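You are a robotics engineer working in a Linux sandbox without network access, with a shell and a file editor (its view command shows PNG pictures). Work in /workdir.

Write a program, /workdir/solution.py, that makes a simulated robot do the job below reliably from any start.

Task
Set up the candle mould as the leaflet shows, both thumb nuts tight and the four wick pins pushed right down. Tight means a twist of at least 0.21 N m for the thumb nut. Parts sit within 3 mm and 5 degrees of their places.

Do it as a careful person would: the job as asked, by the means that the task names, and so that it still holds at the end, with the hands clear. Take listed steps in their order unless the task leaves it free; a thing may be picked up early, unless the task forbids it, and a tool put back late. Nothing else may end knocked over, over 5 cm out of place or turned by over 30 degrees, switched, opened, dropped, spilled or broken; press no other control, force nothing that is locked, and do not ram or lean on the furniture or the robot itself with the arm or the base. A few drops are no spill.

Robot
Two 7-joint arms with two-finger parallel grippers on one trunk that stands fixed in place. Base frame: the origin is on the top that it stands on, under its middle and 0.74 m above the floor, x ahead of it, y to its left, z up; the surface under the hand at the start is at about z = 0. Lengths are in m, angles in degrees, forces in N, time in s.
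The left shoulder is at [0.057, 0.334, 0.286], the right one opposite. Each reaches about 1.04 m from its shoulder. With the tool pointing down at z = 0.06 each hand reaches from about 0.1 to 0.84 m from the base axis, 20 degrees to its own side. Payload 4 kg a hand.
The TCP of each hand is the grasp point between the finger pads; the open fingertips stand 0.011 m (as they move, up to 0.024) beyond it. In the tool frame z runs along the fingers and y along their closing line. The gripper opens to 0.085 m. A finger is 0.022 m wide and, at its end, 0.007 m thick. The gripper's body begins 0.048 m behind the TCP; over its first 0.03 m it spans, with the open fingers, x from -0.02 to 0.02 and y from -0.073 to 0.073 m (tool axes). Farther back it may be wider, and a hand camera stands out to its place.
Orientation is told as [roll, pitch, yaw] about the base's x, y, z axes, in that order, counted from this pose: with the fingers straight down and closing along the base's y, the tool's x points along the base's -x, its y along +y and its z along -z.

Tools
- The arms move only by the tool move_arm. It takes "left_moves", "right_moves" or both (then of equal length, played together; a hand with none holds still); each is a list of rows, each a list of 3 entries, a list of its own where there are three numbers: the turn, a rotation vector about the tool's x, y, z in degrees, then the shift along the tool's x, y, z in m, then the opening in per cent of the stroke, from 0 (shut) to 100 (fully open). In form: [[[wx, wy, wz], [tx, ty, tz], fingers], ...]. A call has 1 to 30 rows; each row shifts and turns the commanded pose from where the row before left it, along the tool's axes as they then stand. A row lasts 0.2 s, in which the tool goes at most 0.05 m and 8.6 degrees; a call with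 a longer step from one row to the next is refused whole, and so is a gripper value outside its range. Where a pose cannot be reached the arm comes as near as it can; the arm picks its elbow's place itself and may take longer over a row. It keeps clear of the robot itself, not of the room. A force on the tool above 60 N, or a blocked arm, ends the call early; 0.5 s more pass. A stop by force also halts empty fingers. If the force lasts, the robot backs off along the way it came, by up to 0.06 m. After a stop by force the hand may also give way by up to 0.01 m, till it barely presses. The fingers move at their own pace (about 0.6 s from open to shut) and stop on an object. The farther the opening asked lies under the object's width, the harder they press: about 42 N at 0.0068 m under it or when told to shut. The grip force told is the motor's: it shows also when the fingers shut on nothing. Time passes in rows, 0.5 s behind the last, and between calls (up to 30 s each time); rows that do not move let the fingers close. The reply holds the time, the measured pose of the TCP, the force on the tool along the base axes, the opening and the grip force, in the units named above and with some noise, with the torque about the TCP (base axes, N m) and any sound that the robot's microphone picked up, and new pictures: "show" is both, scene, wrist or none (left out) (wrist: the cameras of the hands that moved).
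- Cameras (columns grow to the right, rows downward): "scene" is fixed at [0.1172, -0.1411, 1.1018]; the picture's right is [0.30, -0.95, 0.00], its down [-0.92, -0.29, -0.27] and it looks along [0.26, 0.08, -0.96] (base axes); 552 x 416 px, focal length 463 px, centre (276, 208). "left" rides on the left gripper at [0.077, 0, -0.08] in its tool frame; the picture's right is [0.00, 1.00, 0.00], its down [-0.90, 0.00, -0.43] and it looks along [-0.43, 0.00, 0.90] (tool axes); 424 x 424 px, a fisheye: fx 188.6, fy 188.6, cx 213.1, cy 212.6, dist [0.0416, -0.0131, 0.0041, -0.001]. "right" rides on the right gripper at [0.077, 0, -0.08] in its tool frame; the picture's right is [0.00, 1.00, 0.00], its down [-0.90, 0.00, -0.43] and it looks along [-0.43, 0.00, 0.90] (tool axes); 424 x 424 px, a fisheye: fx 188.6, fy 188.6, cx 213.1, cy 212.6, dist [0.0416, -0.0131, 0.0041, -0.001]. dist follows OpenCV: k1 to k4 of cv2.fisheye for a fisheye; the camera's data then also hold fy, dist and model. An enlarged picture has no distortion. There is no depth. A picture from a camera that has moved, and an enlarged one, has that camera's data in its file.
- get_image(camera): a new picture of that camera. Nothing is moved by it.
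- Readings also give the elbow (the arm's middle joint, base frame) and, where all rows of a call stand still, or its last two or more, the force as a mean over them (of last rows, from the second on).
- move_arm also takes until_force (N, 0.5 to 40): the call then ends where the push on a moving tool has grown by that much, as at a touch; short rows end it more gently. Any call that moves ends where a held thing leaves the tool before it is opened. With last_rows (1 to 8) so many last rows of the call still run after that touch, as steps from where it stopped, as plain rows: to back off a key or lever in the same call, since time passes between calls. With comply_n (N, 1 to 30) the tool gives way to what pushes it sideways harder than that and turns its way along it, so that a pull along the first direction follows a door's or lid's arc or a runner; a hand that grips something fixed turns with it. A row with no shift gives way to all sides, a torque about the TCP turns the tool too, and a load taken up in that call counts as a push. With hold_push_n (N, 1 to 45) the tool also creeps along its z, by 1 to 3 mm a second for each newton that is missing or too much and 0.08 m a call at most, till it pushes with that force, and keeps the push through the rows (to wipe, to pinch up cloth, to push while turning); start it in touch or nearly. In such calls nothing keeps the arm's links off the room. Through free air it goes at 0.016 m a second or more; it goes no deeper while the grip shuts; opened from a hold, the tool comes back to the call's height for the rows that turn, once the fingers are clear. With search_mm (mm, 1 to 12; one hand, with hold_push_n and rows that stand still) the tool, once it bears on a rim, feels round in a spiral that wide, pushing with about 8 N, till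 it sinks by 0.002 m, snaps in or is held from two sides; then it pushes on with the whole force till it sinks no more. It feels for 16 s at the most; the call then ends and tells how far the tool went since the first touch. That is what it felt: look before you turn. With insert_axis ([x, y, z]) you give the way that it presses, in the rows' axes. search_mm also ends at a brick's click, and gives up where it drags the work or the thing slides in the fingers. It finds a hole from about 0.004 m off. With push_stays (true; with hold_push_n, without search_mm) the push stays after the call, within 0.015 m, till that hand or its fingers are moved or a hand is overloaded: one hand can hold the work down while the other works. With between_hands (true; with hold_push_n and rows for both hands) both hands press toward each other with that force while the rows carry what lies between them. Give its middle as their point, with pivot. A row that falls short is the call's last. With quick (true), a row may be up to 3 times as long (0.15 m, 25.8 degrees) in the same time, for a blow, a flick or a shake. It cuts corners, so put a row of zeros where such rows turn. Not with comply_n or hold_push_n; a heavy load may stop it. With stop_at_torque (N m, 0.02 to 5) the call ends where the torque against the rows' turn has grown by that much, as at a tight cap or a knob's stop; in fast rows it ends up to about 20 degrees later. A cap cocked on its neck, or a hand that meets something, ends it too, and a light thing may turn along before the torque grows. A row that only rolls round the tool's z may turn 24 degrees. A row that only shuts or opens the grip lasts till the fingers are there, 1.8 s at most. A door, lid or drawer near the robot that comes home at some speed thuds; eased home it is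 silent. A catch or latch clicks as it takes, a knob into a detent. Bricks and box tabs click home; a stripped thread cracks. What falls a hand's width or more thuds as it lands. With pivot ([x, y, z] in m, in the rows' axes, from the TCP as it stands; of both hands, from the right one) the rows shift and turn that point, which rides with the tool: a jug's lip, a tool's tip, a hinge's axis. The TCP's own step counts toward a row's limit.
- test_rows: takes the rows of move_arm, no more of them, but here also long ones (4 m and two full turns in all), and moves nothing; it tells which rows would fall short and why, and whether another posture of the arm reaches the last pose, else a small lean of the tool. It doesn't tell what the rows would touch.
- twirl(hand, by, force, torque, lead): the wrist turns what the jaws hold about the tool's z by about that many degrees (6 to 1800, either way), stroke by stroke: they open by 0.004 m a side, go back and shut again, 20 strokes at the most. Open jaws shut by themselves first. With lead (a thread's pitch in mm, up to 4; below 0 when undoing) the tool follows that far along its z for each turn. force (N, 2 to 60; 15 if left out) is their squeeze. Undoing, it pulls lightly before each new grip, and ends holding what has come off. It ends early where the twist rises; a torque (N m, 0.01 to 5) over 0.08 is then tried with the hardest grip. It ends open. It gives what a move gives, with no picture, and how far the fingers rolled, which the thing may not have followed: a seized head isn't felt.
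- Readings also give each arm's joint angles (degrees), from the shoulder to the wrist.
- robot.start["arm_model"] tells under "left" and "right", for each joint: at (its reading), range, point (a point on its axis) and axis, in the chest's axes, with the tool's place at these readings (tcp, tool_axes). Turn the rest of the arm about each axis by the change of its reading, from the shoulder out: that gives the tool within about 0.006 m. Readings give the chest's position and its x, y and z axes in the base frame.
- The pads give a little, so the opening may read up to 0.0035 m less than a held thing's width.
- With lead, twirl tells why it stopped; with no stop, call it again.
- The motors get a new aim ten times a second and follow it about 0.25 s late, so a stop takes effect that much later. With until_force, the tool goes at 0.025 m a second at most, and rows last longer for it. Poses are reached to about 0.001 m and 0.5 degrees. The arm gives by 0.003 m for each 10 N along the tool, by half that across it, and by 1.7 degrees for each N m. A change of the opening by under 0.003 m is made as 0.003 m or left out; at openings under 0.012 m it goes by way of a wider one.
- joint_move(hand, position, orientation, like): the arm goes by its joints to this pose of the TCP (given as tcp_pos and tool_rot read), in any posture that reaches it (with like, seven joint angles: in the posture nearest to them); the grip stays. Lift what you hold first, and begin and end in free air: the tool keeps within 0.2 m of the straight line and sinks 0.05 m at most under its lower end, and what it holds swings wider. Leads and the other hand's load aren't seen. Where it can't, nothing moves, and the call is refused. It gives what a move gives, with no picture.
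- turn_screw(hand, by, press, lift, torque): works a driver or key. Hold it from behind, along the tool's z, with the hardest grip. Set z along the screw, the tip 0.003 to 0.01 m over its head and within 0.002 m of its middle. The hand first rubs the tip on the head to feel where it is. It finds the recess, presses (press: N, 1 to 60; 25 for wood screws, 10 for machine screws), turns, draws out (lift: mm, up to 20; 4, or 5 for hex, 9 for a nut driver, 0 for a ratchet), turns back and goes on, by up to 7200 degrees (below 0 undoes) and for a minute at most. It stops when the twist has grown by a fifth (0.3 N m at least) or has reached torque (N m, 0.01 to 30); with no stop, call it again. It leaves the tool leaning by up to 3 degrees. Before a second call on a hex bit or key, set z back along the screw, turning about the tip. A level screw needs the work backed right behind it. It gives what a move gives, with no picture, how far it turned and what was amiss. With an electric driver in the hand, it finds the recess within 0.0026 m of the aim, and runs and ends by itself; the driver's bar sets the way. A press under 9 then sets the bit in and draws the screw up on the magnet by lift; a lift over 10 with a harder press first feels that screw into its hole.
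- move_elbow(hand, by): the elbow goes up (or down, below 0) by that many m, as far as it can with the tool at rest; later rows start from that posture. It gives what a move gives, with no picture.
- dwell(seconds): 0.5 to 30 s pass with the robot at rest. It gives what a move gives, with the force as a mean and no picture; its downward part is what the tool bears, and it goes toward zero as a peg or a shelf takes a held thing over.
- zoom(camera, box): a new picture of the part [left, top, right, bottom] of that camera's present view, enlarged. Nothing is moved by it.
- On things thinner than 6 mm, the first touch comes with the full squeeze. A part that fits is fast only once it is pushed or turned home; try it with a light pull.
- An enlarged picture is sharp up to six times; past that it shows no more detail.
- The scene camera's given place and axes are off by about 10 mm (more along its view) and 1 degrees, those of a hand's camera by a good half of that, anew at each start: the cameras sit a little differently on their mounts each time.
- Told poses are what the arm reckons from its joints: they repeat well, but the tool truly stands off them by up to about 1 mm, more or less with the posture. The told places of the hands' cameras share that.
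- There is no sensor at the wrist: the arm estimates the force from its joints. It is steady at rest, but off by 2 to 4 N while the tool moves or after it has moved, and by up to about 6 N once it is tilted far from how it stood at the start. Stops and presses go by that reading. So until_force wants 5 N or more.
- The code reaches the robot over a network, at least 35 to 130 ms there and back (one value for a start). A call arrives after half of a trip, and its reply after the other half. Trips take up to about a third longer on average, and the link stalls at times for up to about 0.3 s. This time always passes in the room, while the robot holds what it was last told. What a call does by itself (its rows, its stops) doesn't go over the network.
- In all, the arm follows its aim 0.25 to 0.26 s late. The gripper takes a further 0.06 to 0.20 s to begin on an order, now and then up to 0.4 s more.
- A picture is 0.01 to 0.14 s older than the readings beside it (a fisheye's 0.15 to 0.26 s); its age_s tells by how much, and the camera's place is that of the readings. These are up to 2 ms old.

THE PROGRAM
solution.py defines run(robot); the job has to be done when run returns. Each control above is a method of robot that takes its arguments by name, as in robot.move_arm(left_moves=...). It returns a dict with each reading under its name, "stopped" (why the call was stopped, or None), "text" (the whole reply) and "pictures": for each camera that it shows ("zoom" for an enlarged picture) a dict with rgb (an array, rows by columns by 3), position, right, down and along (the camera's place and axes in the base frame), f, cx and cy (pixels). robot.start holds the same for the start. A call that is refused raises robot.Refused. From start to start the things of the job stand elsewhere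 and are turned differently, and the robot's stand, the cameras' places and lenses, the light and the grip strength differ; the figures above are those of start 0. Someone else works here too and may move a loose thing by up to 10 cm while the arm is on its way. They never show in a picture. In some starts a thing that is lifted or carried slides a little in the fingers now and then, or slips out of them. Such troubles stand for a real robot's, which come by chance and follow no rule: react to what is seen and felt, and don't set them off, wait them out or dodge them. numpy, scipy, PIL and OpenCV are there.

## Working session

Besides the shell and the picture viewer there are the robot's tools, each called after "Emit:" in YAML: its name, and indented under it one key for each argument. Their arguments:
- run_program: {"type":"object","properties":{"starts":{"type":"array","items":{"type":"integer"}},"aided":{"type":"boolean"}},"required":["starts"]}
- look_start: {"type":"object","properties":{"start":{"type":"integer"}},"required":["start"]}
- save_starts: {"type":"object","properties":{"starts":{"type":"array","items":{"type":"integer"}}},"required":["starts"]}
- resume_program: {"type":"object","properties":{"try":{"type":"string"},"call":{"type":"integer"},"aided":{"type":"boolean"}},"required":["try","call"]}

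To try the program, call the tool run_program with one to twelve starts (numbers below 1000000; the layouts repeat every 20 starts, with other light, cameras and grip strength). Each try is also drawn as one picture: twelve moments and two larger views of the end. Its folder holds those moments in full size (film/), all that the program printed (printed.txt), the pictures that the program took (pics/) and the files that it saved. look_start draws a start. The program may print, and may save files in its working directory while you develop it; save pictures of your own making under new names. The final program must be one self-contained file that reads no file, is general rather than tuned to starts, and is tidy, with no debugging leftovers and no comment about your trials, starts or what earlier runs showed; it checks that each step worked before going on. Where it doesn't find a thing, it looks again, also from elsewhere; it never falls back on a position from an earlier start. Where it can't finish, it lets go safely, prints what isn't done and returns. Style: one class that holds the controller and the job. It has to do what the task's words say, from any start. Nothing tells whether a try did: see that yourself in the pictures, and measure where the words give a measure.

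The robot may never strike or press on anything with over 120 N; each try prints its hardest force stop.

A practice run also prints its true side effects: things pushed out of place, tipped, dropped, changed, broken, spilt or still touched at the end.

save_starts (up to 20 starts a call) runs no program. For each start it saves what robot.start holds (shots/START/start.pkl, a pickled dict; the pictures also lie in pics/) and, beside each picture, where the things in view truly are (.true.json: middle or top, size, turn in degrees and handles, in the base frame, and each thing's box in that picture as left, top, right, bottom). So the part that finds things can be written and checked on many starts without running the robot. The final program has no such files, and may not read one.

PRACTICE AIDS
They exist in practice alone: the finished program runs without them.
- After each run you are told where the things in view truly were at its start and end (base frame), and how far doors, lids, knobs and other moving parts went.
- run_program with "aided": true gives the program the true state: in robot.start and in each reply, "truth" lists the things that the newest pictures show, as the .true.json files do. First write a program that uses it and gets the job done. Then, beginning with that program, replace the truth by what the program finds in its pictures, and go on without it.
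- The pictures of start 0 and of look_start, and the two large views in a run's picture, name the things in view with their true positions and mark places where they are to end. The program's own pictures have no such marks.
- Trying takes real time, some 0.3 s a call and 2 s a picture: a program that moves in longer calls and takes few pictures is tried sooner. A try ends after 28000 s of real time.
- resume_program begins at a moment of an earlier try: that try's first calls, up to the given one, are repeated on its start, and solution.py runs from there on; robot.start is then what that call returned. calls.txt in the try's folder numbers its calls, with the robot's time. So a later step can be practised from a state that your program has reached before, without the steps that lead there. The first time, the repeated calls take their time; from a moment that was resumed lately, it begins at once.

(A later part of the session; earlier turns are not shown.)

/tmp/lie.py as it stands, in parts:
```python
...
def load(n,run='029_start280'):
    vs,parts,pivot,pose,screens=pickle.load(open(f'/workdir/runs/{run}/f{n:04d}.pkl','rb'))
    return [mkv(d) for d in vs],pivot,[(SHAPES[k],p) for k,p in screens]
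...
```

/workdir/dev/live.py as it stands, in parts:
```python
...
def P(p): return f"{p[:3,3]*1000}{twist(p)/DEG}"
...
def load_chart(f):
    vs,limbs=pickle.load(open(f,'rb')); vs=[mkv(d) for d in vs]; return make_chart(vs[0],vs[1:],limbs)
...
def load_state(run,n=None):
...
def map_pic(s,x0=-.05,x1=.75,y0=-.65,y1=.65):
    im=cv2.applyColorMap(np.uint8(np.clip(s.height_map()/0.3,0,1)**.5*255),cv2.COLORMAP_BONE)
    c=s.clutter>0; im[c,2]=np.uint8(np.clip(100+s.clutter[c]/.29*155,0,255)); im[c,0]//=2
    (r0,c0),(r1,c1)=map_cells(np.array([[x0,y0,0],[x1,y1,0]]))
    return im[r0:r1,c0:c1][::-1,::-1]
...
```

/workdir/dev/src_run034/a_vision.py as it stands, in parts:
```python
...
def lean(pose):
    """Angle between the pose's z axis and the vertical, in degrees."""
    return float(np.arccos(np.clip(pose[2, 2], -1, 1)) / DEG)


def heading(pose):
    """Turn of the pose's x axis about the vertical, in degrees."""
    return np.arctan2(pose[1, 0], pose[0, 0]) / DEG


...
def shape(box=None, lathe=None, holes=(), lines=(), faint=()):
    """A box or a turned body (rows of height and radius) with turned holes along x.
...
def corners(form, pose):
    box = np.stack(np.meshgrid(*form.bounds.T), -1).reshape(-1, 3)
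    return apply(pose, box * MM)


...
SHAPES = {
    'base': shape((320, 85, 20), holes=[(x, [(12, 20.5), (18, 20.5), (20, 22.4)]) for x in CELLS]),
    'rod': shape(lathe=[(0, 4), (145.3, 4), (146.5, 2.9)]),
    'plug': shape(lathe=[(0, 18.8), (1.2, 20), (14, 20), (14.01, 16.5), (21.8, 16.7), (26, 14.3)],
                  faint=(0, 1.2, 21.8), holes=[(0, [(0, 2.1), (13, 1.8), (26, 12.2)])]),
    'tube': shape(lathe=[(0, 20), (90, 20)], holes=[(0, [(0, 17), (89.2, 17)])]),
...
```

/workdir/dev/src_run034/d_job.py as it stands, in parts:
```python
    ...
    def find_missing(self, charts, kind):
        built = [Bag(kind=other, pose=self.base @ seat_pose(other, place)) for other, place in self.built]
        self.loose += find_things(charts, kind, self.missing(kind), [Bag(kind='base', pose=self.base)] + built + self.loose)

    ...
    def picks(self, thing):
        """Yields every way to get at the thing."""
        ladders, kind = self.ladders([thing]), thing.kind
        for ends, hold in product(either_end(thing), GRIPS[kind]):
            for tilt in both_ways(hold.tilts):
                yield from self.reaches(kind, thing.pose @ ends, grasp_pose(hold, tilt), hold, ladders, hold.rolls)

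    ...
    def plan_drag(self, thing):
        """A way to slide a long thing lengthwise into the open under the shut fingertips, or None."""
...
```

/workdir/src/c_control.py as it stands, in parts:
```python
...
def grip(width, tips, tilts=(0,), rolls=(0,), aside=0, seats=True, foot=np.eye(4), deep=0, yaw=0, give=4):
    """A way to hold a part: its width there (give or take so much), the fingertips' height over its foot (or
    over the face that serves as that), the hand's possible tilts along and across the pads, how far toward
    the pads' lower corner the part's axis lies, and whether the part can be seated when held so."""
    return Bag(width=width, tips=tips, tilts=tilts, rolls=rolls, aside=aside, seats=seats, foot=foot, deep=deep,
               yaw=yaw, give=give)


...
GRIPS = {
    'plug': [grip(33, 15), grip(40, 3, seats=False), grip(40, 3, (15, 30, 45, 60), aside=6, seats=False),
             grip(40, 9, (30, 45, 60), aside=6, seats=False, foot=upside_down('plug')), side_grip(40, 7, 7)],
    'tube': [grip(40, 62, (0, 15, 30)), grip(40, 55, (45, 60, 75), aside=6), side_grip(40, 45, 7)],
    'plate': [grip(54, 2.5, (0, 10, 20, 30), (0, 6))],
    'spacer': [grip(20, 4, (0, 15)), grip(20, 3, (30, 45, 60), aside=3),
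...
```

View /workdir/runs/034_start322/film.png

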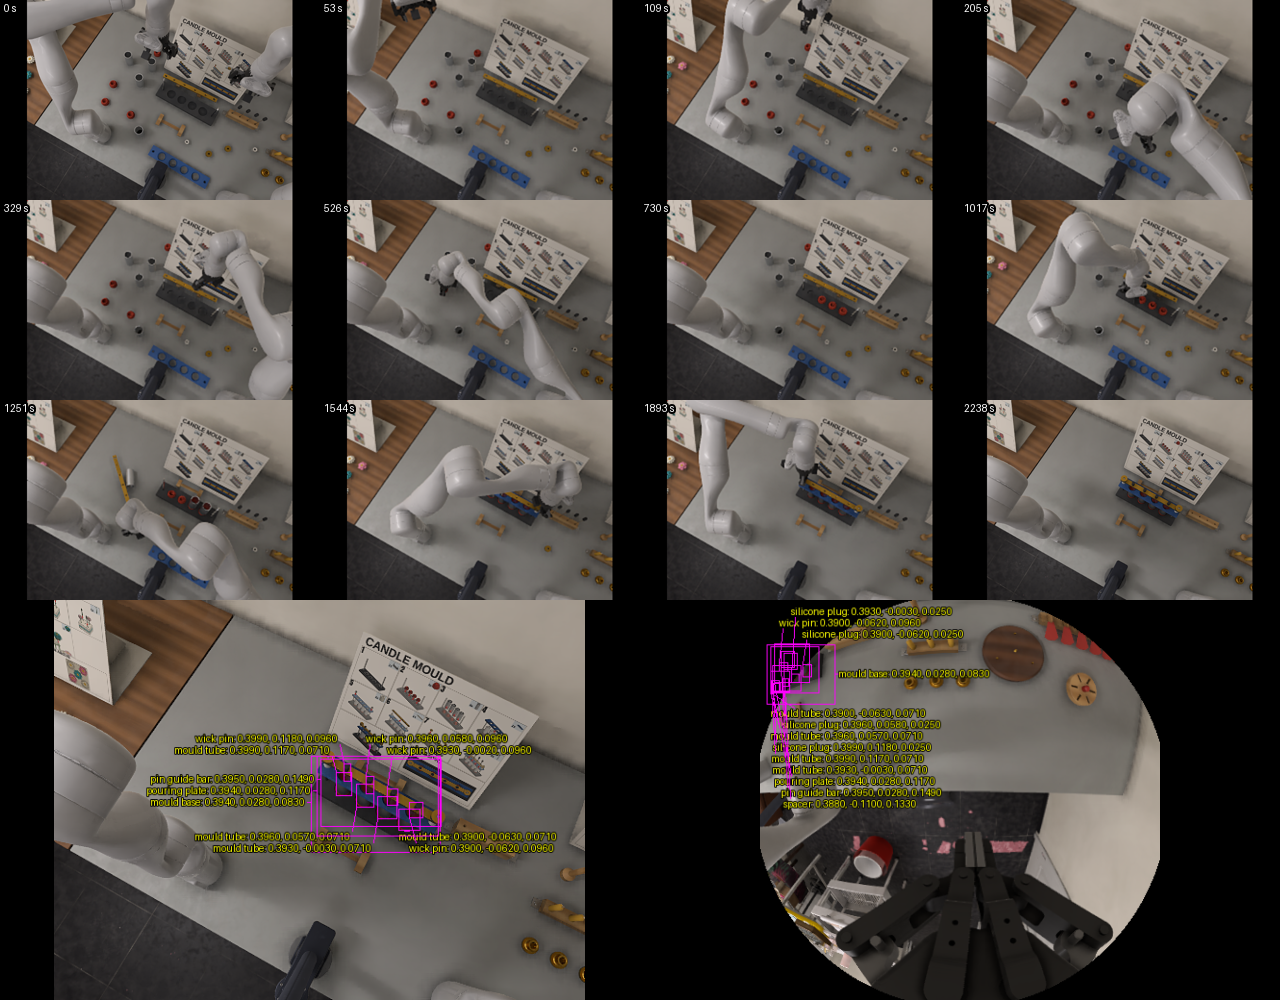

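```bash
cd /workdir && n=$(grep -n "the plate has slipped out" runs/034_start323/log.txt | head -1 | cut -d: -f1); awk -v n=$n 'NR>=n-3' runs/034_start323/log.txt | sed '/=========== plate/q' | grep -v "!! take\|!! install\|joint [lr]" | grep "choose\|plan_drag\|!!\|hold_\|blocked\|fit locate\|seek\|until=6" | cut -c1-235 | head -90
```

```text
!! travel: RuntimeError the plate has slipped out
!! aim: RuntimeError the plate has slipped out
    fit locate plate #383 [ 0.1  0.6 -1.7][ 1.5  0.8 -0.3] m0.93 n1410
    fit locate plate #383 [ 0.1  1.  -0.7][ 1.6  0.9 -0.4] m0.76 n997
    fit locate plate #383 [ 0.2  0.4 -2.5][ 1.8  0.8 -0.3] m0.76 n1075
  seek 3s plate [295.4 -82.7  12. ] missing 0
  plan_drag 1s left DRAG plate cost -5.475486158186769 [ 307.6 -173.2   38.2][  73.7 -162.8  -19.4] by [  0.3 -80.    0. ]
  choose 1s left DRAG plate cost -5.475486158186769 [ 307.6 -173.2   38.2][  73.7 -162.8  -19.4] by [  0.3 -80.    0. ]
    fit locate plate #393 [ 1.1 -1.2 -0.8][-0.3 -0.4  0. ] m0.83 n1777
    fit locate plate #393 [ 1.6 -1.7 -2.2][-0.7 -0.7  0.1] m0.73 n1469
    fit locate plate #393 [ 2.3 -1.8 -1.6][-1.1 -0.7  0.1] m0.70 n1329
      #397 t557 move_ l until=6 [ 308.3 -171.1   32.7] [11.3 -5.  48.1] F[ 1.2  0.7 -1.8] T[ 0 24  0] w0.0 g18 
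      #398 t559 move_ l hold_=10 [ 306.8 -169.4   25. ] [11.2 -4.8 48. ] F[-1.5  2.9 11.4] T[ 3 12  1] w0.0 g18 
      #399 t561 move_ l hold_=10 [ 310.5 -247.5   25.5] [11.3 -5.2 48.1] F[ 0.5  9.5 13.2] T[-14  12 -28] w0.0 g18 
    fit locate plate #428 [-0.3  0.6 -0.4][-0.1  0.1  0. ] m0.91 n1381
    fit locate plate #428 [-0.3  0.5 -0.1][-0.2  0.2  0. ] m0.75 n984
    fit locate plate #428 [-0.3  0.5 -0.6][-0.3  0.2  0. ] m0.73 n1057
  seek 3s plate [ 306.1 -157.4   13.7] missing 0
  plan_drag 1s right DRAG plate cost 5.332395575146188 [313.9 -63.1  28.6][ 49.1 172.7  -0. ] by [-18.3  77.9   0. ]
  choose 1s right DRAG plate cost 5.332395575146188 [313.9 -63.1  28.6][ 49.1 172.7  -0. ] by [-18.3  77.9   0. ]
    fit locate plate #434 [ 0.4 -0.2 -0.8][ 0.2 -0.   0. ] m0.88 n1751
    fit locate plate #434 [-0.5 -0.6 -2. ][-0.6  0.4 -0.1] m0.76 n1341
    fit locate plate #434 [ 0.2 -0.3 -1.3][ 0.   0.2 -0. ] m0.78 n1403
      #438 t615 move_ r until=6 [314.8 -62.7  24.1] [  0.4  -0.4 -31.8] F[-0.2 -1.  -0.1] T[ 14 -11  -8] w0.0 g18 
      #439 t617 move_ r hold_=10 [314.8 -62.7  24. ] [  0.4  -0.2 -31.8] F[-1.2 -2.9  9.3] T[15  2 -7] w0.0 g18 
      #440 t619 move_ r hold_=10 [308.   12.   24.4] [  0.5  -1.3 -32.3] F[ 14.8 -11.2   8.2] T[ 16 -36  12] w0.0 g14 
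    fit locate plate #466 [-0.   1.2 -1.6][ 2.   0.6 -0.3] m0.93 n1793
    fit locate plate #466 [-0.   1.5 -1. ][ 2.1  0.6 -0.3] m0.80 n1318
    fit locate plate #466 [ 0.   0.9 -2.1][ 2.1  0.6 -0.3] m0.76 n1137
  seek 3s plate [293.2 -74.9   6.9] missing 0
  plan_drag 1s left DRAG plate cost 5.2688684577513225 [303.5  16.1  38.3][  -5.6 -179.2    4.5] by [-28.8  74.6   0. ]
  choose 1s left DRAG plate cost 5.2688684577513225 [303.5  16.1  38.3][  -5.6 -179.2    4.5] by [-28.8  74.6   0. ]
    fit locate plate #476 [ 0.1 -1.2 -0.9][-1.1 -0.1  0. ] m0.90 n1558
    fit locate plate #476 [-0.7 -1.9 -2.1][-1.7  0.4 -0.2] m0.76 n1171
    fit locate plate #476 [-0.1 -1.6 -1.5][-1.3  0.2 -0.1] m0.81 n1272
      #480 t673 move_ l until=6 [304.2  16.2  31.7] [-2.8  0.8 -3.7] F[ 1.3  2.1 -1.8] T[-41  20  -4] w0.0 g18 
      #481 t674 move_ l hold_=10 [304.4  15.9  24.2] [-2.8  0.4 -3.7] F[-1.6  3.6  9.9] T[-28   3  -1] w0.0 g18 
      #482 t677 move_ l hold_=10 [279.5  82.8  24.1] [-4.  -0.3 -3.7] F[ 5.8 -8.8 11.3] T[ -4  29 -29] w0.0 g18 
    fit locate plate #508 [-0.1  1.  -0.6][ 0.5 -0.1  0.1] m0.87 n1636
    fit locate plate #508 [-0.   0.7 -1.1][ 0.5 -0.4  0.2] m0.75 n1323
    fit locate plate #508 [ 0.3  0.7 -1. ][-0.  -0.5  0.2] m0.77 n1181
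  seek 2s plate [284.6   0.2  13.4] missing 0
  plan_drag 0s left DRAG plate cost 5.390472262335963 [281.7  84.8  39.9][  86.4 -148.5  -21.8] by [ -3.6 -79.9   0. ]
  choose 1s left DRAG plate cost 5.390472262335963 [281.7  84.8  39.9][  86.4 -148.5  -21.8] by [ -3.6 -79.9   0. ]
    fit locate plate #514 [ 0.3 -0.3 -1. ][-0.2  0.1 -0.1] m0.87 n1638
    fit locate plate #514 [ 0.2 -0.3 -1. ][-0.2  0.3 -0.2] m0.69 n1290
    fit locate plate #514 [ 0.3 -0.4 -1.1][-0.3 -0.2  0.1] m0.78 n1167
      #518 t717 move_ l until=6 [281.4  85.5  35.3] [15.9 -1.2 60.1] F[ 0.7  0.3 -0.8] T[-14  -2 -18] w0.0 g20 
      #519 t718 move_ l hold_=10 [278.7  87.1  24.3] [15.6 -1.  60.2] F[ 2.9  3.3 11.4] T[-53  20   1] w0.0 g19 
      #520 t722 move_ l hold_=10 [275.5  54.7  26.2] [19.9 -5.5 59.3] F[0.3 4.3 0.3] T[-33   2 -18] w0.0 g20 stopped in row 11 (left hand): the arm was blocked
  plan_drag 1s right DRAG plate cost 5.570248868553547 [278.5  89.3  40.4][  18.9 -173.4    0.8] by [ -3.6 -79.9   0. ]
  choose 1s right DRAG plate cost 5.570248868553547 [278.5  89.3  40.4][  18.9 -173.4    0.8] by [ -3.6 -79.9   0. ]
    fit locate plate #530 [-13.8   4.4  -6.4][-2.5  0.4  0.7] m0.46 n772
    fit locate plate #530 [-12.3   4.   -5.6][-2.3  0.4  0.7] m0.48 n686
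    fit locate plate #530 [-12.3   5.   -7.1][-2.6  0.4  0.7] m0.41 n642
      #534 t757 move_ r until=6 [278.6  89.9  44.6] [ 0.   5.5 12.5] F[-0.6 -0.9 -1.2] T[ 9 -4 -4] w0.0 g19 stopped in row 11 (right hand): TOUCH
      #535 t758 move_ r hold_=10 [279.   90.3  44.4] [ 0.3  5.8 12.6] F[-2.2 -2.9 10.3] T[ 3 17  1] w0.0 g14 
      #536 t762 move_ r hold_=10 [278.4  50.   41.8] [ 5.7  2.4 13. ] F[-0.4  1.  -0.2] T[47  1 -5] w0.0 g19 stopped in row 11 (right hand): the arm was blocked (hand on something outside)
  plan_drag 1s left DRAG plate cost 8.49106141899255 [279.3  87.3  40.2][  47.2 -167.2   -8.4] by [ -3.6 -79.9   0. ]
  choose 1s left DRAG plate cost 8.49106141899255 [279.3  87.3  40.2][  47.2 -167.2   -8.4] by [ -3.6 -79.9   0. ]
    fit locate plate #546 [-11.9   5.7  -7.5][-3.2  0.5  1.3] m0.46 n818
    fit locate plate #546 [-11.8   4.6  -6.5][-3.   0.5  1.3] m0.47 n759
    fit locate plate #546 [-11.4   7.2  -7.9][-3.2  0.4  1.4] m0.44 n681
      #550 t795 move_ l until=6 [279.7  87.2  44. ] [ 7.1  4.4 31.7] F[ 0.4 -0.4 -1.1] T[23  7 -6] w0.0 g20 stopped in row 11 (left hand): TOUCH
      #551 t797 move_ l hold_=10 [279.7  87.2  43.8] [ 7.   4.5 31.7] F[0.3 1.3 7.1] T[ 26  19 -10] w0.0 g20 
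      #552 t800 move_ l hold_=10 [274.8  50.4  39.6] [13.   1.9 32.2] F[2.1 3.9 0.3] T[-26  22  -7] w0.0 g19 stopped in row 11 (left hand): the arm was blocked (hand on something outside)
  plan_drag 0s right DRAG plate cost 8.699540595628925 [278.6  92.6  40.1][ -24.7 -173.2   14.6] by [ -3.6 -79.9   0. ]
  choose 1s right DRAG plate cost 8.699540595628925 [278.6  92.6  40.1][ -24.7 -173.2   14.6] by [ -3.6 -79.9   0. ]
    fit locate plate #562 [-13.4   8.5  -7. ][-5.8  0.4  2.2] m0.46 n888
    fit locate plate #562 [-12.5   6.3  -6.6][-5.8  0.3  2.3] m0.46 n771
    fit locate plate #562 [-10.3  10.9  -7.5][-5.9  0.3  2.2] m0.38 n738
      #566 t834 move_ r until=6 [279.3  93.7  42.6] [-10.1   3.1 -16.3] F[0.4 0.3 1.5] T[-15  -9  20] w0.0 g20 stopped in row 14 (right hand): TOUCH
      #567 t836 move_ r hold_=10 [279.4  93.7  41.6] [-10.    3.2 -16.3] F[ 0.7 -0.6 11.2] T[-21  20  10] w0.0 g14 
      #568 t839 move_ r hold_=10 [278.1  51.6  41.9] [ -3.7   3.1 -15.4] F[ 1.3  0.8 -0.8] T[ 12  23 -17] w0.0 g19 stopped in row 11 (right hand): the arm was blocked (hand on something outside)
  plan_drag 0s left DRAG plate cost 11.777588587177531 [279.5  94.5  39.6][ -53.3 -166.7   23.4] by [ -3.6 -79.9   0. ]
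  choose 1s left DRAG plate cost 11.777588587177531 [279.5  94.5  39.6][ -53.3 -166.7   23.4] by [ -3.6 -79.9   0. ]
    fit locate plate #578 [-13.1   7.2  -6.6][-2.6  0.1 -0.2] m0.40 n844
    fit locate plate #578 [-13.1   7.6  -6. ][-2.4  0.4 -0.2] m0.42 n757
    fit locate plate #578 [-12.    7.   -6.8][-2.7  0.1 -0.1] m0.35 n738
      #582 t879 move_ l until=6 [279.8  95.3  44.6] [-15.6  -1.3 -35.2] F[ 0.6  0.5 -1.3] T[-14  13  -4] w0.0 g19 stopped in row 11 (left hand): TOUCH
      #583 t881 move_ l hold_=10 [279.4  95.4  43.8] [-15.6  -1.1 -35.2] F[-0.2  3.3  9.1] T[ -6  22 -10] w0.0 g20 
      #584 t884 move_ l hold_=10 [277.4  15.8  49.3] [-15.5  -1.3 -35.2] F[3.  4.4 8.7] T[-41  56 -27] w0.0 g20 
    fit locate plate #614 [1.  1.5 0.9][ 1.  -0.3  0.2] m0.94 n1827
    fit locate plate #614 [0.9 1.3 0.5][ 0.8 -0.1  0.2] m0.79 n1319
    fit locate plate #614 [1.  1.7 1.1][ 1.1 -0.2  0.2] m0.79 n1394
  seek 3s plate [291.8 -79.   15.8] missing 0
  choose 0s right cost 5.8 pick 2.5 put 1.0 w54 tilt -10 plate at [290.7 -45.1  10.8] lean 10
    fit locate plate #620 [-0.2 -0.1  0.1][0.  0.  0.1] m0.93 n1237
    fit locate plate #620 [-0.6 -0.3 -0.3][-0.4  0.3  0. ] m0.83 n842
    fit locate plate #620 [-0.3 -0.1 -0.2][0.1 0.2 0. ] m0.74 n951
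```

```bash
cd /workdir && grep -B9 -m3 "!! travel: RuntimeError the .* arm refuses" runs/034_start328/log.txt | cut -c1-250 | awk '!/REFUSED/ || !seen[$0]++' | head -30; echo; grep -c REFUSED runs/034_start32*/log.txt; grep -h REFUSED runs/034_start32*/log.txt | sed 's/[0-9.]\+/N/g' | sort | uniq -c | sort -rn | cut -c1-260
```

```text
      REFUSED joint_move it found no way there; nothing moved
      #166 t220 joint r  [138.6 -68.6 321. ] [   0.1    0.3 -112.9] F[ 0.8 -0.3  0.4] T[20 33 -8] w45.2 g0 
      #167 t222 joint r  [176.5 119.2 312.8] [  -0.9    0.1 -111.9] F[ 1.6  0.3 -0.4] T[-6  3 -1] w45.2 g0 
      #168 t224 joint r  [184.6 204.9 277.6] [  -0.9    0.  -111.3] F[ 0.9 -0.2  0.2] T[-10   7   2] w45.2 g0 
      #169 t225 joint r  [185.8 243.4 252.5] [  -0.9   -0.2 -110.9] F[ 1.3  0.3 -0.3] T[-12   7  -2] w45.2 g0 
!! travel: RuntimeError the right arm refuses the way
--
      #406 t563 joint l  [ 337.5 -109.4  320.3] [  0.1   0.  173.2] F[-0.3 -0.1 -1.2] T[14 -9  4] w32.3 g0 
      #407 t564 joint l  [ 274.1 -217.   278.4] [ -0.1  -0.1 171.8] F[ 0.7  0.1 -0.4] T[ 3 17 13] w32.3 g0 
      #408 t565 joint l  [ 229.9 -264.2  253.9] [ -0.1  -0.1 171.1] F[-0.8  0.4  0.2] T[ 6 -4  1] w32.3 g0 
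      #409 t566 joint l  [ 203.7 -284.4  239.4] [ -0.3  -0.1 170.8] F[-1.4 -0.6 -0.3] T[ 19 -17   2] w32.3 g0 
!! travel: RuntimeError the left arm refuses the way
--
      #415 t579 joint l  [ 166.3 -179.   320.6] [   0.2    0.  -161.1] F[-0.8 -0.5 -0.9] T[ 27 -25   8] w32.3 g0 
      #416 t580 joint l  [ 173.6 -246.5  278.9] [   0.2   -0.1 -160.6] F[-1.5 -0.3 -0.4] T[ 13 -20  -1] w32.3 g0 
      #417 t582 joint l  [ 175.2 -276.4  253.3] [   0.     0.  -160.1] F[-1.7 -0.7  0.5] T[  9 -10  15] w32.3 g0 
      #418 t582 joint l  [ 176.  -290.1  239.4] [   0.     0.  -160.1] F[-1.3  0.5 -0.3] T[  2 -12  20] w32.3 g0 
!! travel: RuntimeError the left arm refuses the way

runs/034_start320/log.txt:0
runs/034_start321/log.txt:0
runs/034_start322/log.txt:1
runs/034_start323/log.txt:0
runs/034_start324/log.txt:0
runs/034_start325/log.txt:8
runs/034_start326/log.txt:0
runs/034_start327/log.txt:0
runs/034_start328/log.txt:21
     30       REFUSED joint_move it found no way there; nothing moved
```

```bash
cd /workdir && grep "choose\|!! install\|=====" runs/034_start328/log.txt | sed -n 3,40p | cut -c1-170 | grep -A3 -B1 "refuses"; echo; grep "choose\|!! install\|=====" runs/034_start325/log.txt | cut -c1-170 | grep -A2 -B1 "refuses"; grep -B6 "!! travel: RuntimeError the .* arm refuses" runs/034_start325/log.txt | cut -c1-150; for f in runs/0{24,26,27,28,29,32,33}_start*/log.txt; do c=$(grep -c "install: RuntimeError the .* arm refuses" $f); [ $c -gt 0 ] && echo -n "$f:$c "; done; echo; n=$(grep -n "lower: RuntimeError the bar sticks" runs/034_start324/log.txt | head -1 | cut -d: -f1); sed -n "$((n-26)),$((n+3))p" runs/034_start324/log.txt | cut -c1-190
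```

```text
  choose 0s right cost 6.8 pick 0.0 put 5.0 w33 tilt 0 plug at [184.3 280.    0. ] lean 0
!! install: RuntimeError the right arm refuses the way
  choose 0s right cost 8.3 pick 3.0 put 5.0 w33 tilt 0 plug at [184.3 280.    0. ] lean 0
  install 1s =========== plug 90 done at call 203, t 270, real 250 cpu 23
  choose 1s left cost 1.5 pick 0.0 put 0.0 w40 tilt 0 tube at [467.3 322.3   0. ] lean 0
--
  choose 0s left cost 3.1 pick 1.0 put 0.0 w20 tilt 0 spacer at [ 176. -303.    0.] lean 0
!! install: RuntimeError the left arm refuses the way
  choose 0s left cost 4.6 pick 4.0 put 0.0 w20 tilt 0 spacer at [ 176. -303.    0.] lean 0
!! install: RuntimeError the left arm refuses the way
  choose 1s right cost 7.7 pick 0.0 put 0.0 w20 tilt -30 spacer at [ 176. -303.    0.] lean 0
  install 2s =========== spacer 137.5 done at call 454, t 642, real 587 cpu 37
  choose 0s right cost 4.2 pick 3.5 put 0.0 w20 tilt 0 bar at [467.5  51.7   9.6] lean 0

  choose 2s right cost 14.4 pick 0.0 put 0.0 w40 tilt 15 plug at [196. 342.   0.] lean 0 SPOT [144.2 219.3] lean 0
!! install: RuntimeError the right arm refuses the way
  choose 3s right cost 16.7 pick 3.0 put 0.0 w40 tilt 15 plug at [196. 342.   0.] lean 0 SPOT [224.1 259.4] lean 0
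  choose 0s right cost 5.3 pick 0.0 put 5.0 w33 tilt 0 plug at [224.5 260.3   0. ] lean 0
      #180 t259 joint r  [187.3 209.3 335.1] [ -1.6   7.5 -98.2] F[-0.2  0.3 -0.3] T[ -9 -17   8] w52.5 g0 
      REFUSED joint_move it found no way there; nothing moved
      #181 t261 joint r  [193.3 279.4 282.9] [ -1.5  11.2 -94.3] F[ 0.2 -0.3 -0.8] T[-1  3  3] w52.5 g0 
      REFUSED joint_move it found no way there; nothing moved
      #182 t262 joint r  [195.  311.7 254.9] [ -1.   13.  -92.4] F[ 0.6 -0.2 -0.6] T[-4 11 -3] w52.5 g0 
      REFUSED joint_move it found no way there; nothing moved
!! travel: RuntimeError the right arm refuses the way
runs/024_start205/log.txt:1 runs/026_start226/log.txt:3 runs/026_start228/log.txt:2 runs/027_start246/log.txt:3 runs/028_start268/log.txt:2 runs/029_start288/log.txt:2 runs/032_start304/log.txt:3 runs/032_start305/log.txt:1 runs/032_start306/log.txt:2 runs/032_start308/log.txt:3 
      #584 t876 move_ r  [375.2  -3.1 227.9] [ -0.1  10.2 -89.7] F[ 0.2 -0.2 -6.1] T[ 2 -5 48] w19.9 g27 
    fit look_in_hand bar #585 [-0.5 -0.1  1.1][-0.  -0.6  0. ] m0.83 n114
      #586 t878 joint r  [373.4   1.1 246.8] [ -0.2  10.1 -99.5] F[-0.3 -0.1 -5.5] T[  9 -32  20] w19.9 g27 
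    fit look_in_hand bar #588 [ 0.1 -0.  -0. ][-0.  -0.1  0. ] m0.79 n106
    fit locate_base base #589 [-0.  -0.2 -0.2][-0.   0.   0.3] m0.73 n758
    fit locate_base base #589 [-0.  -0.2 -0.2][-0.   0.   0.3] m0.73 n758
      #592 t881 move_ r  [275.2  18.  223.7] [  0.1  10.7 -99.1] F[ 0.5 -0.3 -5. ] T[ 2 14 34] w19.9 g27 
      #593 t883 move_ r until=9 [275.6  18.3 201.6] [  0.1  10.7 -99.1] F[ 1.1  0.4 -3.9] T[-1 14 25] w19.9 g27 
    fit look_in_hand bar #594 [ 0.2 -0.   0.1][-0.  -0.1  0.1] m0.86 n115
      #595 t884 move_ r until=9 [274.7  18.1 197.3] [  0.1  10.7 -99.1] F[ 0.9  0.3 -3.6] T[-1 21 25] w19.9 g27 
      #596 t885 move_ r until=9 [275.1  17.6 196.9] [  0.1  10.7 -99.1] F[ 0.8  0.1 -3.9] T[ 2 21 26] w19.9 g27 
  line_up 0s bar [ 0.3 -0.3 25.4 -0.3 -0.2 25.7]
      #597 t887 move_ r until=7 [275.   18.  185.5] [ -0.2  10.8 -98.9] F[-0.9 -0.5 -4.6] T[-3  2 10] w19.9 g27 
    fit look_in_hand bar #598 [-0.2  0.  -0.3][-0.1 -0.9  0.2] m0.80 n109
  engage 0s bar nudge [0. 0. 0.][-0.  0.  0.] at [-0.2 -0.3 12.4 -0.4 -0.2 16.4]
      #599 t889 move_ r until=7 [275.   18.  172.2] [ -0.4  11.5 -99. ] F[-0.4 -0.7 -3.5] T[-8 12 21] w19.9 g27 stopped in row 6 (right hand): TOUCH
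    fit look_in_hand bar #600 [ 0.2  0.  -0.6][-0.  -0.4  0. ] m0.88 n109
      #601 t890 move_ r until=12 [274.6  18.  172.2] [  0.   11.7 -98.9] F[-0.2 -0.1 -3.7] T[-1 13 15] w19.9 g26 stopped in row 3 (right hand): TOUCH
    fit look_in_hand bar #602 [ 0.  -0.  -0.4][ 0.  -0.3 -0. ] m0.81 n104
      #603 t892 move_ r  [274.7  18.  172.1] [ -0.1  11.6 -99. ] F[-1.  -1.4  3.2] T[-7 22 13] w19.9 g27 
      #604 t894 move_ r until=12 [274.5  17.2 172. ] [ -0.2  12.3 -98.9] F[-1.   0.7 -2.7] T[-41   2  25] w19.9 g27 stopped in row 3 (right hand): TOUCH
    fit look_in_hand bar #605 [-0.   0.  -0.3][ 0.  -0.7 -0. ] m0.79 n100
      #606 t896 move_ r  [275.   17.7 172. ] [ -0.2  12.3 -99.1] F[-1.9 -0.4  3.4] T[-37   5  12] w19.9 g27 
      #607 t897 move_ r until=12 [275.   17.6 171.9] [ -0.1  12.9 -99.1] F[-0.7  0.  -3.5] T[-13  -9  25] w19.9 g26 stopped in row 3 (right hand): TOUCH
    fit look_in_hand bar #608 [ 0.2 -0.  -0.2][ 0.  -0.6 -0. ] m0.82 n104
      #609 t899 move_ r until=14 [274.9  18.  199.3] [  0.1  13.3 -99. ] F[-0.5  0.1 -5.7] T[-3  2 10] w19.9 g26 
!! lower: RuntimeError the bar sticks above its seat
!! install: RuntimeError the bar sticks above its seat
      #610 t901 move_ r  [275.   17.4 219.2] [ -0.2  13.6 -99. ] F[ 0.2 -1.  -4.2] T[ 12 -19  17] w19.9 g27 
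      #611 t901 move_ r  [274.8  17.4 229.5] [  0.1  13.1 -98.9] F[-0.2 -1.1 -4.7] T[ 16 -17  26] w19.9 g27 
```

```bash
cd /workdir && python - <<'E'
import cv2,numpy as np
d='runs/034_start323/'
ims=[cv2.imread(d+f'f{n:04d}.jpg') for n in (383,428,466,508,614)]
ims=[i[:,:i.shape[1]//3] for i in ims]+[cv2.imread(d+'f0530.jpg')[:,:ims[0].shape[1]//3]]
ims=[cv2.resize(i,(480,480)) for i in ims]
cv2.imwrite('v/a.png',np.vstack([np.hstack(ims[:3]),np.hstack(ims[3:])]))
E
ls runs/034_start323 | grep state
```

```text
state0063.pkl
state0094.pkl
state0124.pkl
state0154.pkl
state0188.pkl
state0242.pkl
state0279.pkl
state0309.pkl
state0339.pkl
state0356.pkl
state0401.pkl
state0442.pkl
state0484.pkl
state0586.pkl
state0653.pkl
state0680.pkl
state0708.pkl
state0745.pkl
state0799.pkl
state0861.pkl
state0904.pkl
state0945.pkl
state0985.pkl
state1025.pkl
state1028.pkl
```

View /workdir/v/a.png

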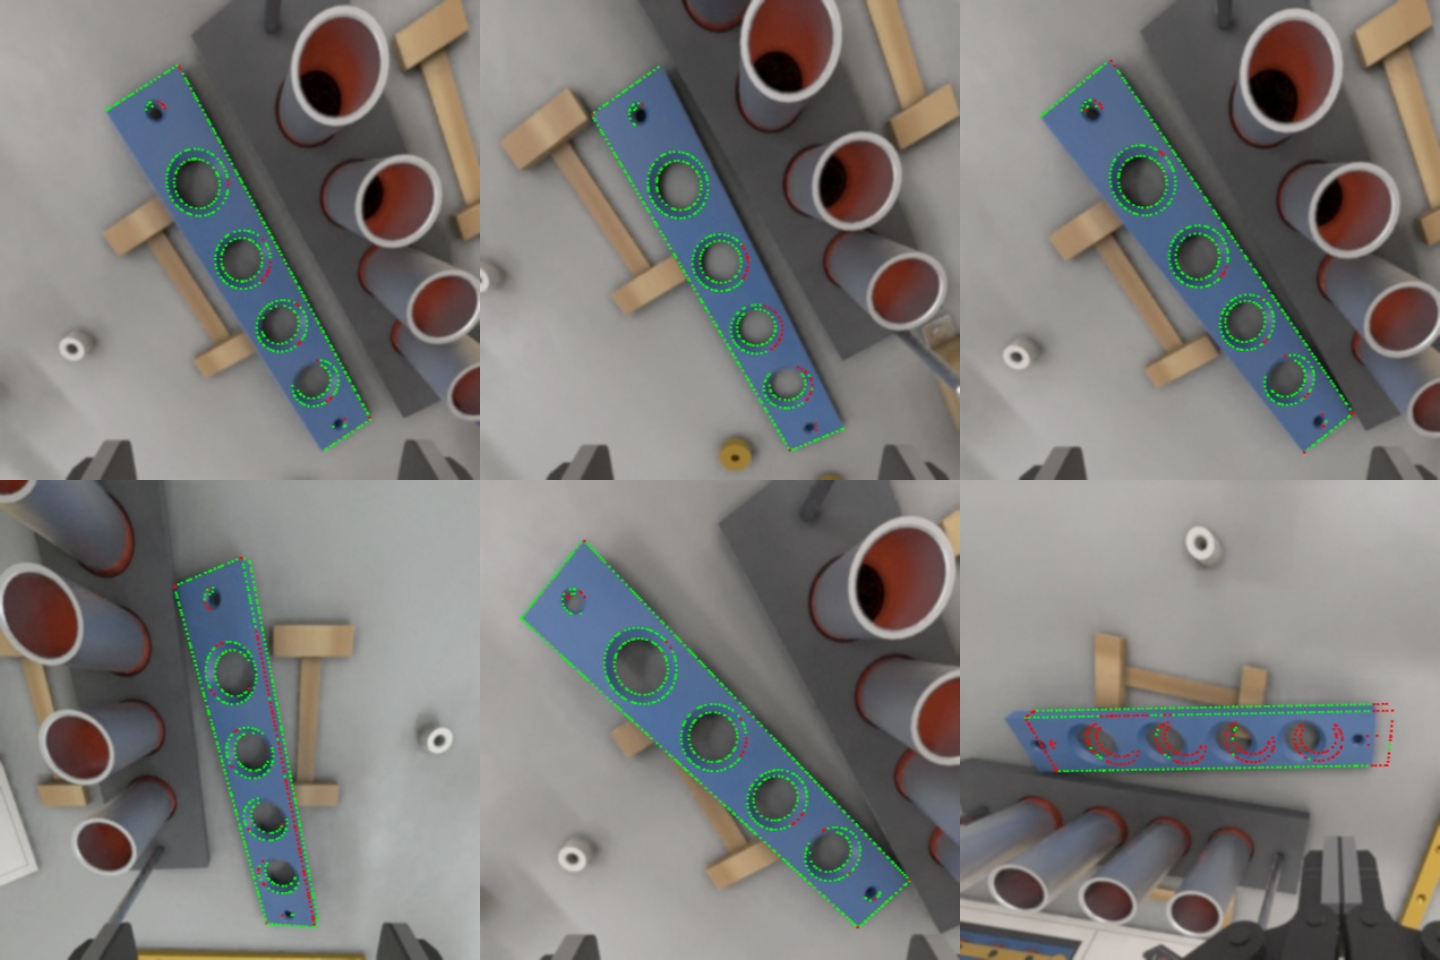

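```bash
cd /workdir && n=$(grep -n "lower: RuntimeError the bar sticks" runs/034_start324/log.txt | head -1 | cut -d: -f1); awk -v n=$n 'NR>n' runs/034_start324/log.txt | sed '/=========== bar/q' | grep "lower\|engage\|until=[71]\|locate_base\|inspect\|line_up" | cut -c1-170; grep "lower 0s \(plate\|spacer\)\|inspect 0s \(plate\|spacer\)" runs/034_start324/log.txt; grep -h "lower 0s bar" runs/034_start32*/log.txt;  grep -h "lower 0s plate" runs/034_start32*/log.txt; grep -c "sticks above" runs/0{24,26,27,28,29,32,33}_start*/log.txt | grep -v ":0"
```

```text
    fit locate_base base #615 [-0.   0.1 -0.1][ 0.  0. -0.] m0.74 n777
    fit locate_base base #615 [-0.   0.1 -0.1][ 0.  0. -0.] m0.74 n777
  line_up 0s bar [ 1.3  0.1 26.6  0.3  0.3 25.7]
      #625 t915 move_ r until=7 [275.2  16.9 185. ] [ -0.2  13.6 -99.2] F[-0.2 -0.1 -4.5] T[ -8 -14  32] w19.9 g27 
  engage 0s bar nudge [-0.  0.  0.][ 0. -0. -0.] at [ 0.6 -0.1 14.9 -0.3  0.1 14. ]
      #627 t917 move_ r until=7 [274.8  16.9 171.7] [ -0.2  13.3 -98.9] F[ 0.2 -1.3 -3.2] T[ 9 11 28] w19.9 g26 stopped in row 6 (right hand): TOUCH
      #629 t918 move_ r until=12 [274.8  16.7 171.6] [ -0.2  13.8 -99. ] F[ 0.7 -1.4 -3.4] T[24  3 25] w19.9 g27 stopped in row 3 (right hand): TOUCH
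      #632 t922 move_ r until=12 [274.7  17.2 171.4] [  0.1  14.1 -99. ] F[-0.2 -0.4 -3.1] T[24 -4 18] w19.9 g27 stopped in row 3 (right hand): TOUCH
      #635 t925 move_ r until=12 [274.7  17.1 171.2] [ -0.2  14.8 -99.1] F[ 0.2 -1.7 -2.3] T[14  5 25] w19.9 g26 stopped in row 3 (right hand): TOUCH
      #637 t928 move_ r until=14 [274.9  17.2 199.8] [  0.   15.3 -99. ] F[-0.6  0.4 -5.9] T[-16 -18  20] w19.9 g27 
!! lower: RuntimeError the bar sticks above its seat
    fit locate_base base #643 [ 0.5  0.2 -0.1][-0.  0.  0.] m0.77 n796
    fit locate_base base #643 [ 0.5  0.2 -0.1][-0.  0.  0.] m0.77 n796
  line_up 0s bar [ 0.1  0.5 25.   0.4  0.4 25.1]
      #653 t942 move_ r until=7 [274.6  17.  184.7] [  0.3  15.4 -99. ] F[-0.4 -0.7 -5.3] T[-15   1  16] w19.9 g27 
  engage 0s bar nudge [0. 0. 0.][-0. -0.  0.] at [ 0.4 -0.3 12.7 -0.5 -0.1 16.2]
      #655 t944 move_ r until=7 [274.2  17.2 171.2] [  0.1  15.9 -99. ] F[-0.4 -1.1 -2.6] T[ 1 -8 32] w19.9 g26 stopped in row 6 (right hand): TOUCH
  lower 0s bar[ 0.1 -0.5  1.4][ 0.2 -0.4 -0.2]
    fit inspect bar #660 [-0.   0.3  0.1][-0.  0.  0.] m0.86 n143
  inspect 0s bar [-0.   0.3  0.1][-0.  0.  0.]
  lower 0s plate[ 0.2  1.1 -0.2][ 0.1 -0.2  0.2]
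  inspect 0s plate [ 1.1  0.3 -1. ][-0.  -0.2  0.1]
  lower 0s spacer[ 0.3 -0.4  0.1][-0.1 -0.3 -0.2]
  inspect 0s spacer [-0.   0.5  0.3][ 0.1  0.1 -0. ]
  lower 0s spacer[ 0.5 -0.6 -0.2][-0.2 -0.  -0.1]
  inspect 0s spacer [-0.   1.1 -1.1][ 0.1  0.1 -0. ]
  lower 0s bar[0.4 0.5 1. ][-0.  -0.4  0.2]
  lower 0s bar[ 1.2 -0.7  0.4][ 0.  -0.2 -0. ]
  lower 0s bar[1.3 0.1 0.2][-0.2  0.1  0.1]
  lower 0s bar[ 0.3 -0.4  0.2][-0.  -0.3  0.2]
  lower 0s bar[ 0.1 -0.5  1.4][ 0.2 -0.4 -0.2]
  lower 0s bar[0.5 0.6 0.2][ 0.  -0.4 -0. ]
  lower 0s bar[ 0.3 -0.3  0.2][ 0.1 -0.4 -0.1]
  lower 0s bar[-0.1  1.1 -0.1][ 0.3 -0.4 -0.1]
  lower 0s bar[-0.3  0.1  1.5][-0.  -0.6  0.1]
  lower 0s plate[-0.  -0.4 -0.2][-0.1 -0.1  0. ]
  lower 0s plate[ 0.2  0.1 -0.5][-0.1 -0.  -0. ]
  lower 0s plate[-0.1  0.4 -0.1][-0.1  0.1  0. ]
  lower 0s plate[ 0.2 -0.3  0.9][ 0.1 -0.3 -0.2]
  lower 0s plate[ 0.2  1.1 -0.2][ 0.1 -0.2  0.2]
  lower 0s plate[ 0.5 -0.   0. ][-0.1  0.  -0. ]
  lower 0s plate[0.5 0.2 1. ][-0.  -0.3  0.4]
  lower 0s plate[-0.   0.4  1.2][ 0.2 -0.4 -0.1]
  lower 0s plate[ 0.   0.5 -0. ][ 0.1 -0.3 -0.3]
runs/028_start266/log.txt:6
runs/028_start272/log.txt:2
```

```bash
cd /workdir && cat > /tmp/t_drag.py <<'E'
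exec(open('/workdir/dev/live.py').read())
run='034_start323'; d=f'/workdir/runs/{run}/'
cs=sorted(glob.glob(d+'chart*.pkl')); ims=[]
for n,m in ((356,383),(401,428),(442,466),(484,508)):
    s=load_state(run,n); s.lost=[]
    charts=[load_chart(c) for c in cs if n<int(c[-8:-4])<m]
    s.find_missing(charts,'plate'); th=[t for t in s.loose if t.kind=='plate'][0]
    pickle.dump(th.pose,open(f'/tmp/plate{n}.pkl','wb'))
    t=time.process_time(); p=s.plan_drag(th)
    print(n,P(th.pose),'lean',round(lean(th.pose)),'heading',round(heading(th.pose)),'picks',sorted(round(w.cost) for w in s.picks(th))[:4],p and (p.arm.name,p.slide[:2,3]*1000),round(time.process_time()-t))
    im=map_pic(s,0,.6,-.5,.5).copy()
    if p:
        q=corners(SHAPES['plate'],p.slide@th.pose)[:,:2]; uv=np.int32(np.c_[(.5-q[:,1])*500,(.6-q[:,0])*500]); cv2.polylines(im,[cv2.convexHull(uv)],True,(0,255,0))
    ims.append(cv2.resize(im,None,fx=1.5,fy=1.5))
cv2.imwrite('/workdir/v/a.png',np.vstack([np.hstack(ims[:2]),np.hstack(ims[2:])]))
E
python /tmp/t_drag.py
```

```text
356 [304.2 -78.7   8.2][11.2 10.2 90. ] lean 14 heading 90 picks [] ('left', array([  0.5, -80. ])) 1
401 [ 311.9 -152.8    0.2][-0.3 -0.3 88.2] lean 0 heading 88 picks [] ('right', array([-18.3,  77.9])) 1
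442 [312.4 -74.7   7.7][10.8 11.2 95.8] lean 14 heading 96 picks [] ('right', array([-29. ,  74.6])) 1
484 [294.3   0.5   9.4][ 14.6  18.1 101.2] lean 20 heading 102 picks [] ('left', array([ -3.6, -79.9])) 1
```

View /workdir/v/a.png

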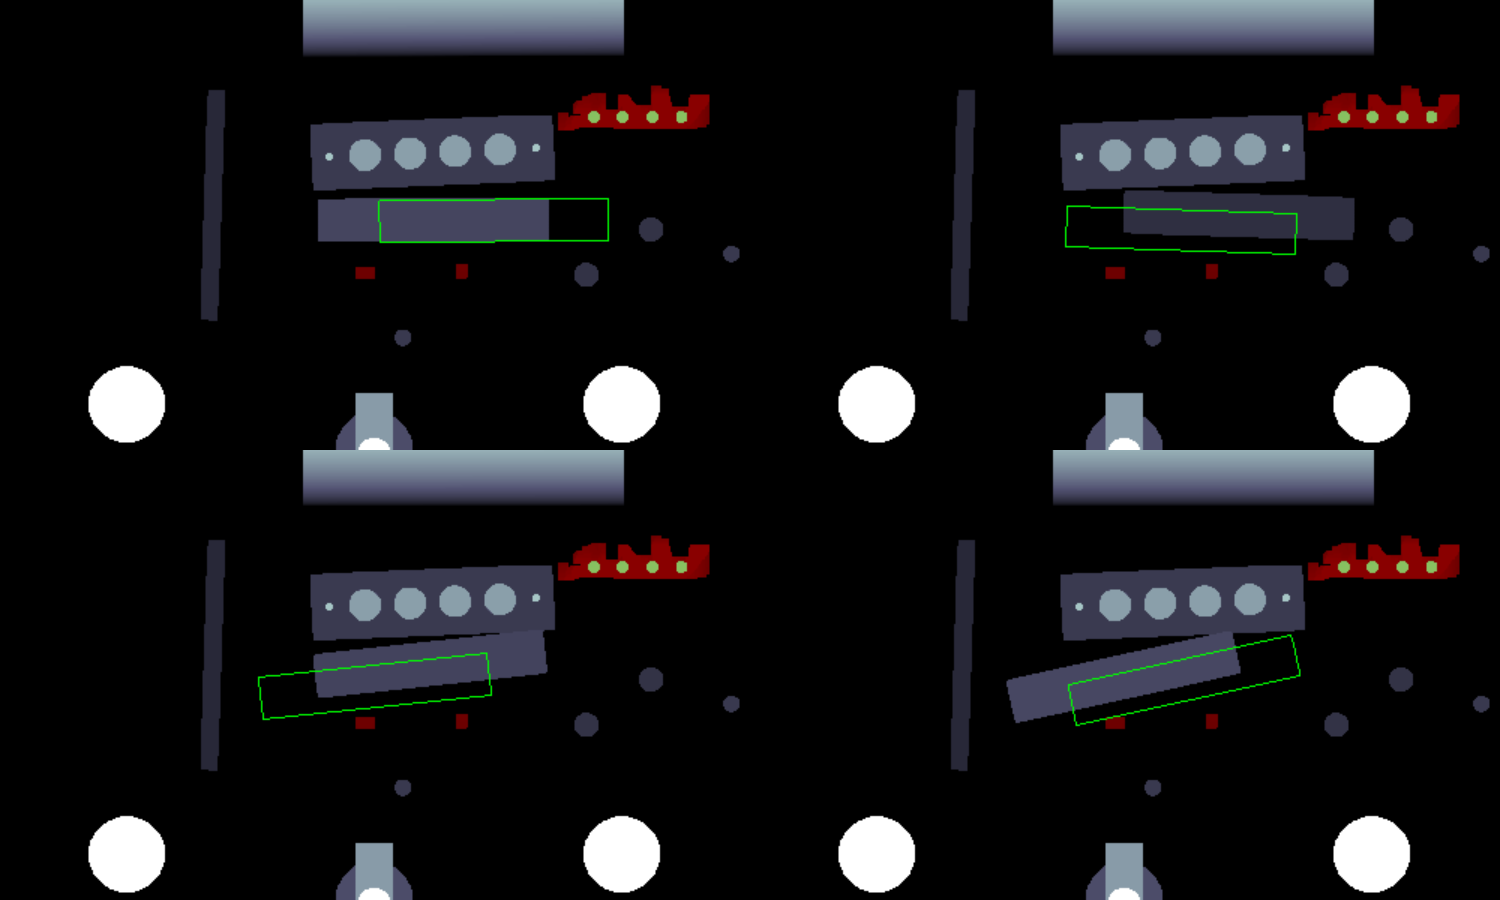

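```bash
cd /workdir && grep -h "lower: .*sticks" runs/028_start266/log.txt runs/028_start272/log.txt | sort | uniq -c; cat > /tmp/t_roll.py <<'E'
exec(open('/workdir/dev/live.py').read())
run='034_start323'
GRIPS['plate']=[grip(54, 2.5, (0, 10, 20, 30), (0, 6,12,18))]
for n in (356,401,442,484):
    s=load_state(run,n); s.lost=[]
    th=Bag(kind='plate',pose=pickle.load(open(f'/tmp/plate{n}.pkl','rb')),askew=False); s.loose.append(th)
    print(n,sorted({(round(w.cost,1),w.arm.name[0],round(float(np.degrees(np.arcsin(w.turned[2,1]))))) for w in s.picks(th)})[:6])
E
python /tmp/t_roll.py
```

```text
      3 !! lower: RuntimeError the pin sticks above its seat
      1 !! lower: RuntimeError the plate sticks above its seat
356 [(np.float64(9.5), 'l', -18), (np.float64(9.5), 'r', -18), (np.float64(9.5), 'r', 18), (np.float64(11.5), 'l', 18), (np.float64(16.5), 'l', -18), (np.float64(16.5), 'r', -18)]
401 []
442 []
484 [(np.float64(8.0), 'l', 12), (np.float64(8.0), 'r', -12), (np.float64(8.0), 'r', 12), (np.float64(8.0), 'r', 18), (np.float64(10.0), 'l', -12), (np.float64(10.0), 'r', -18)]
```

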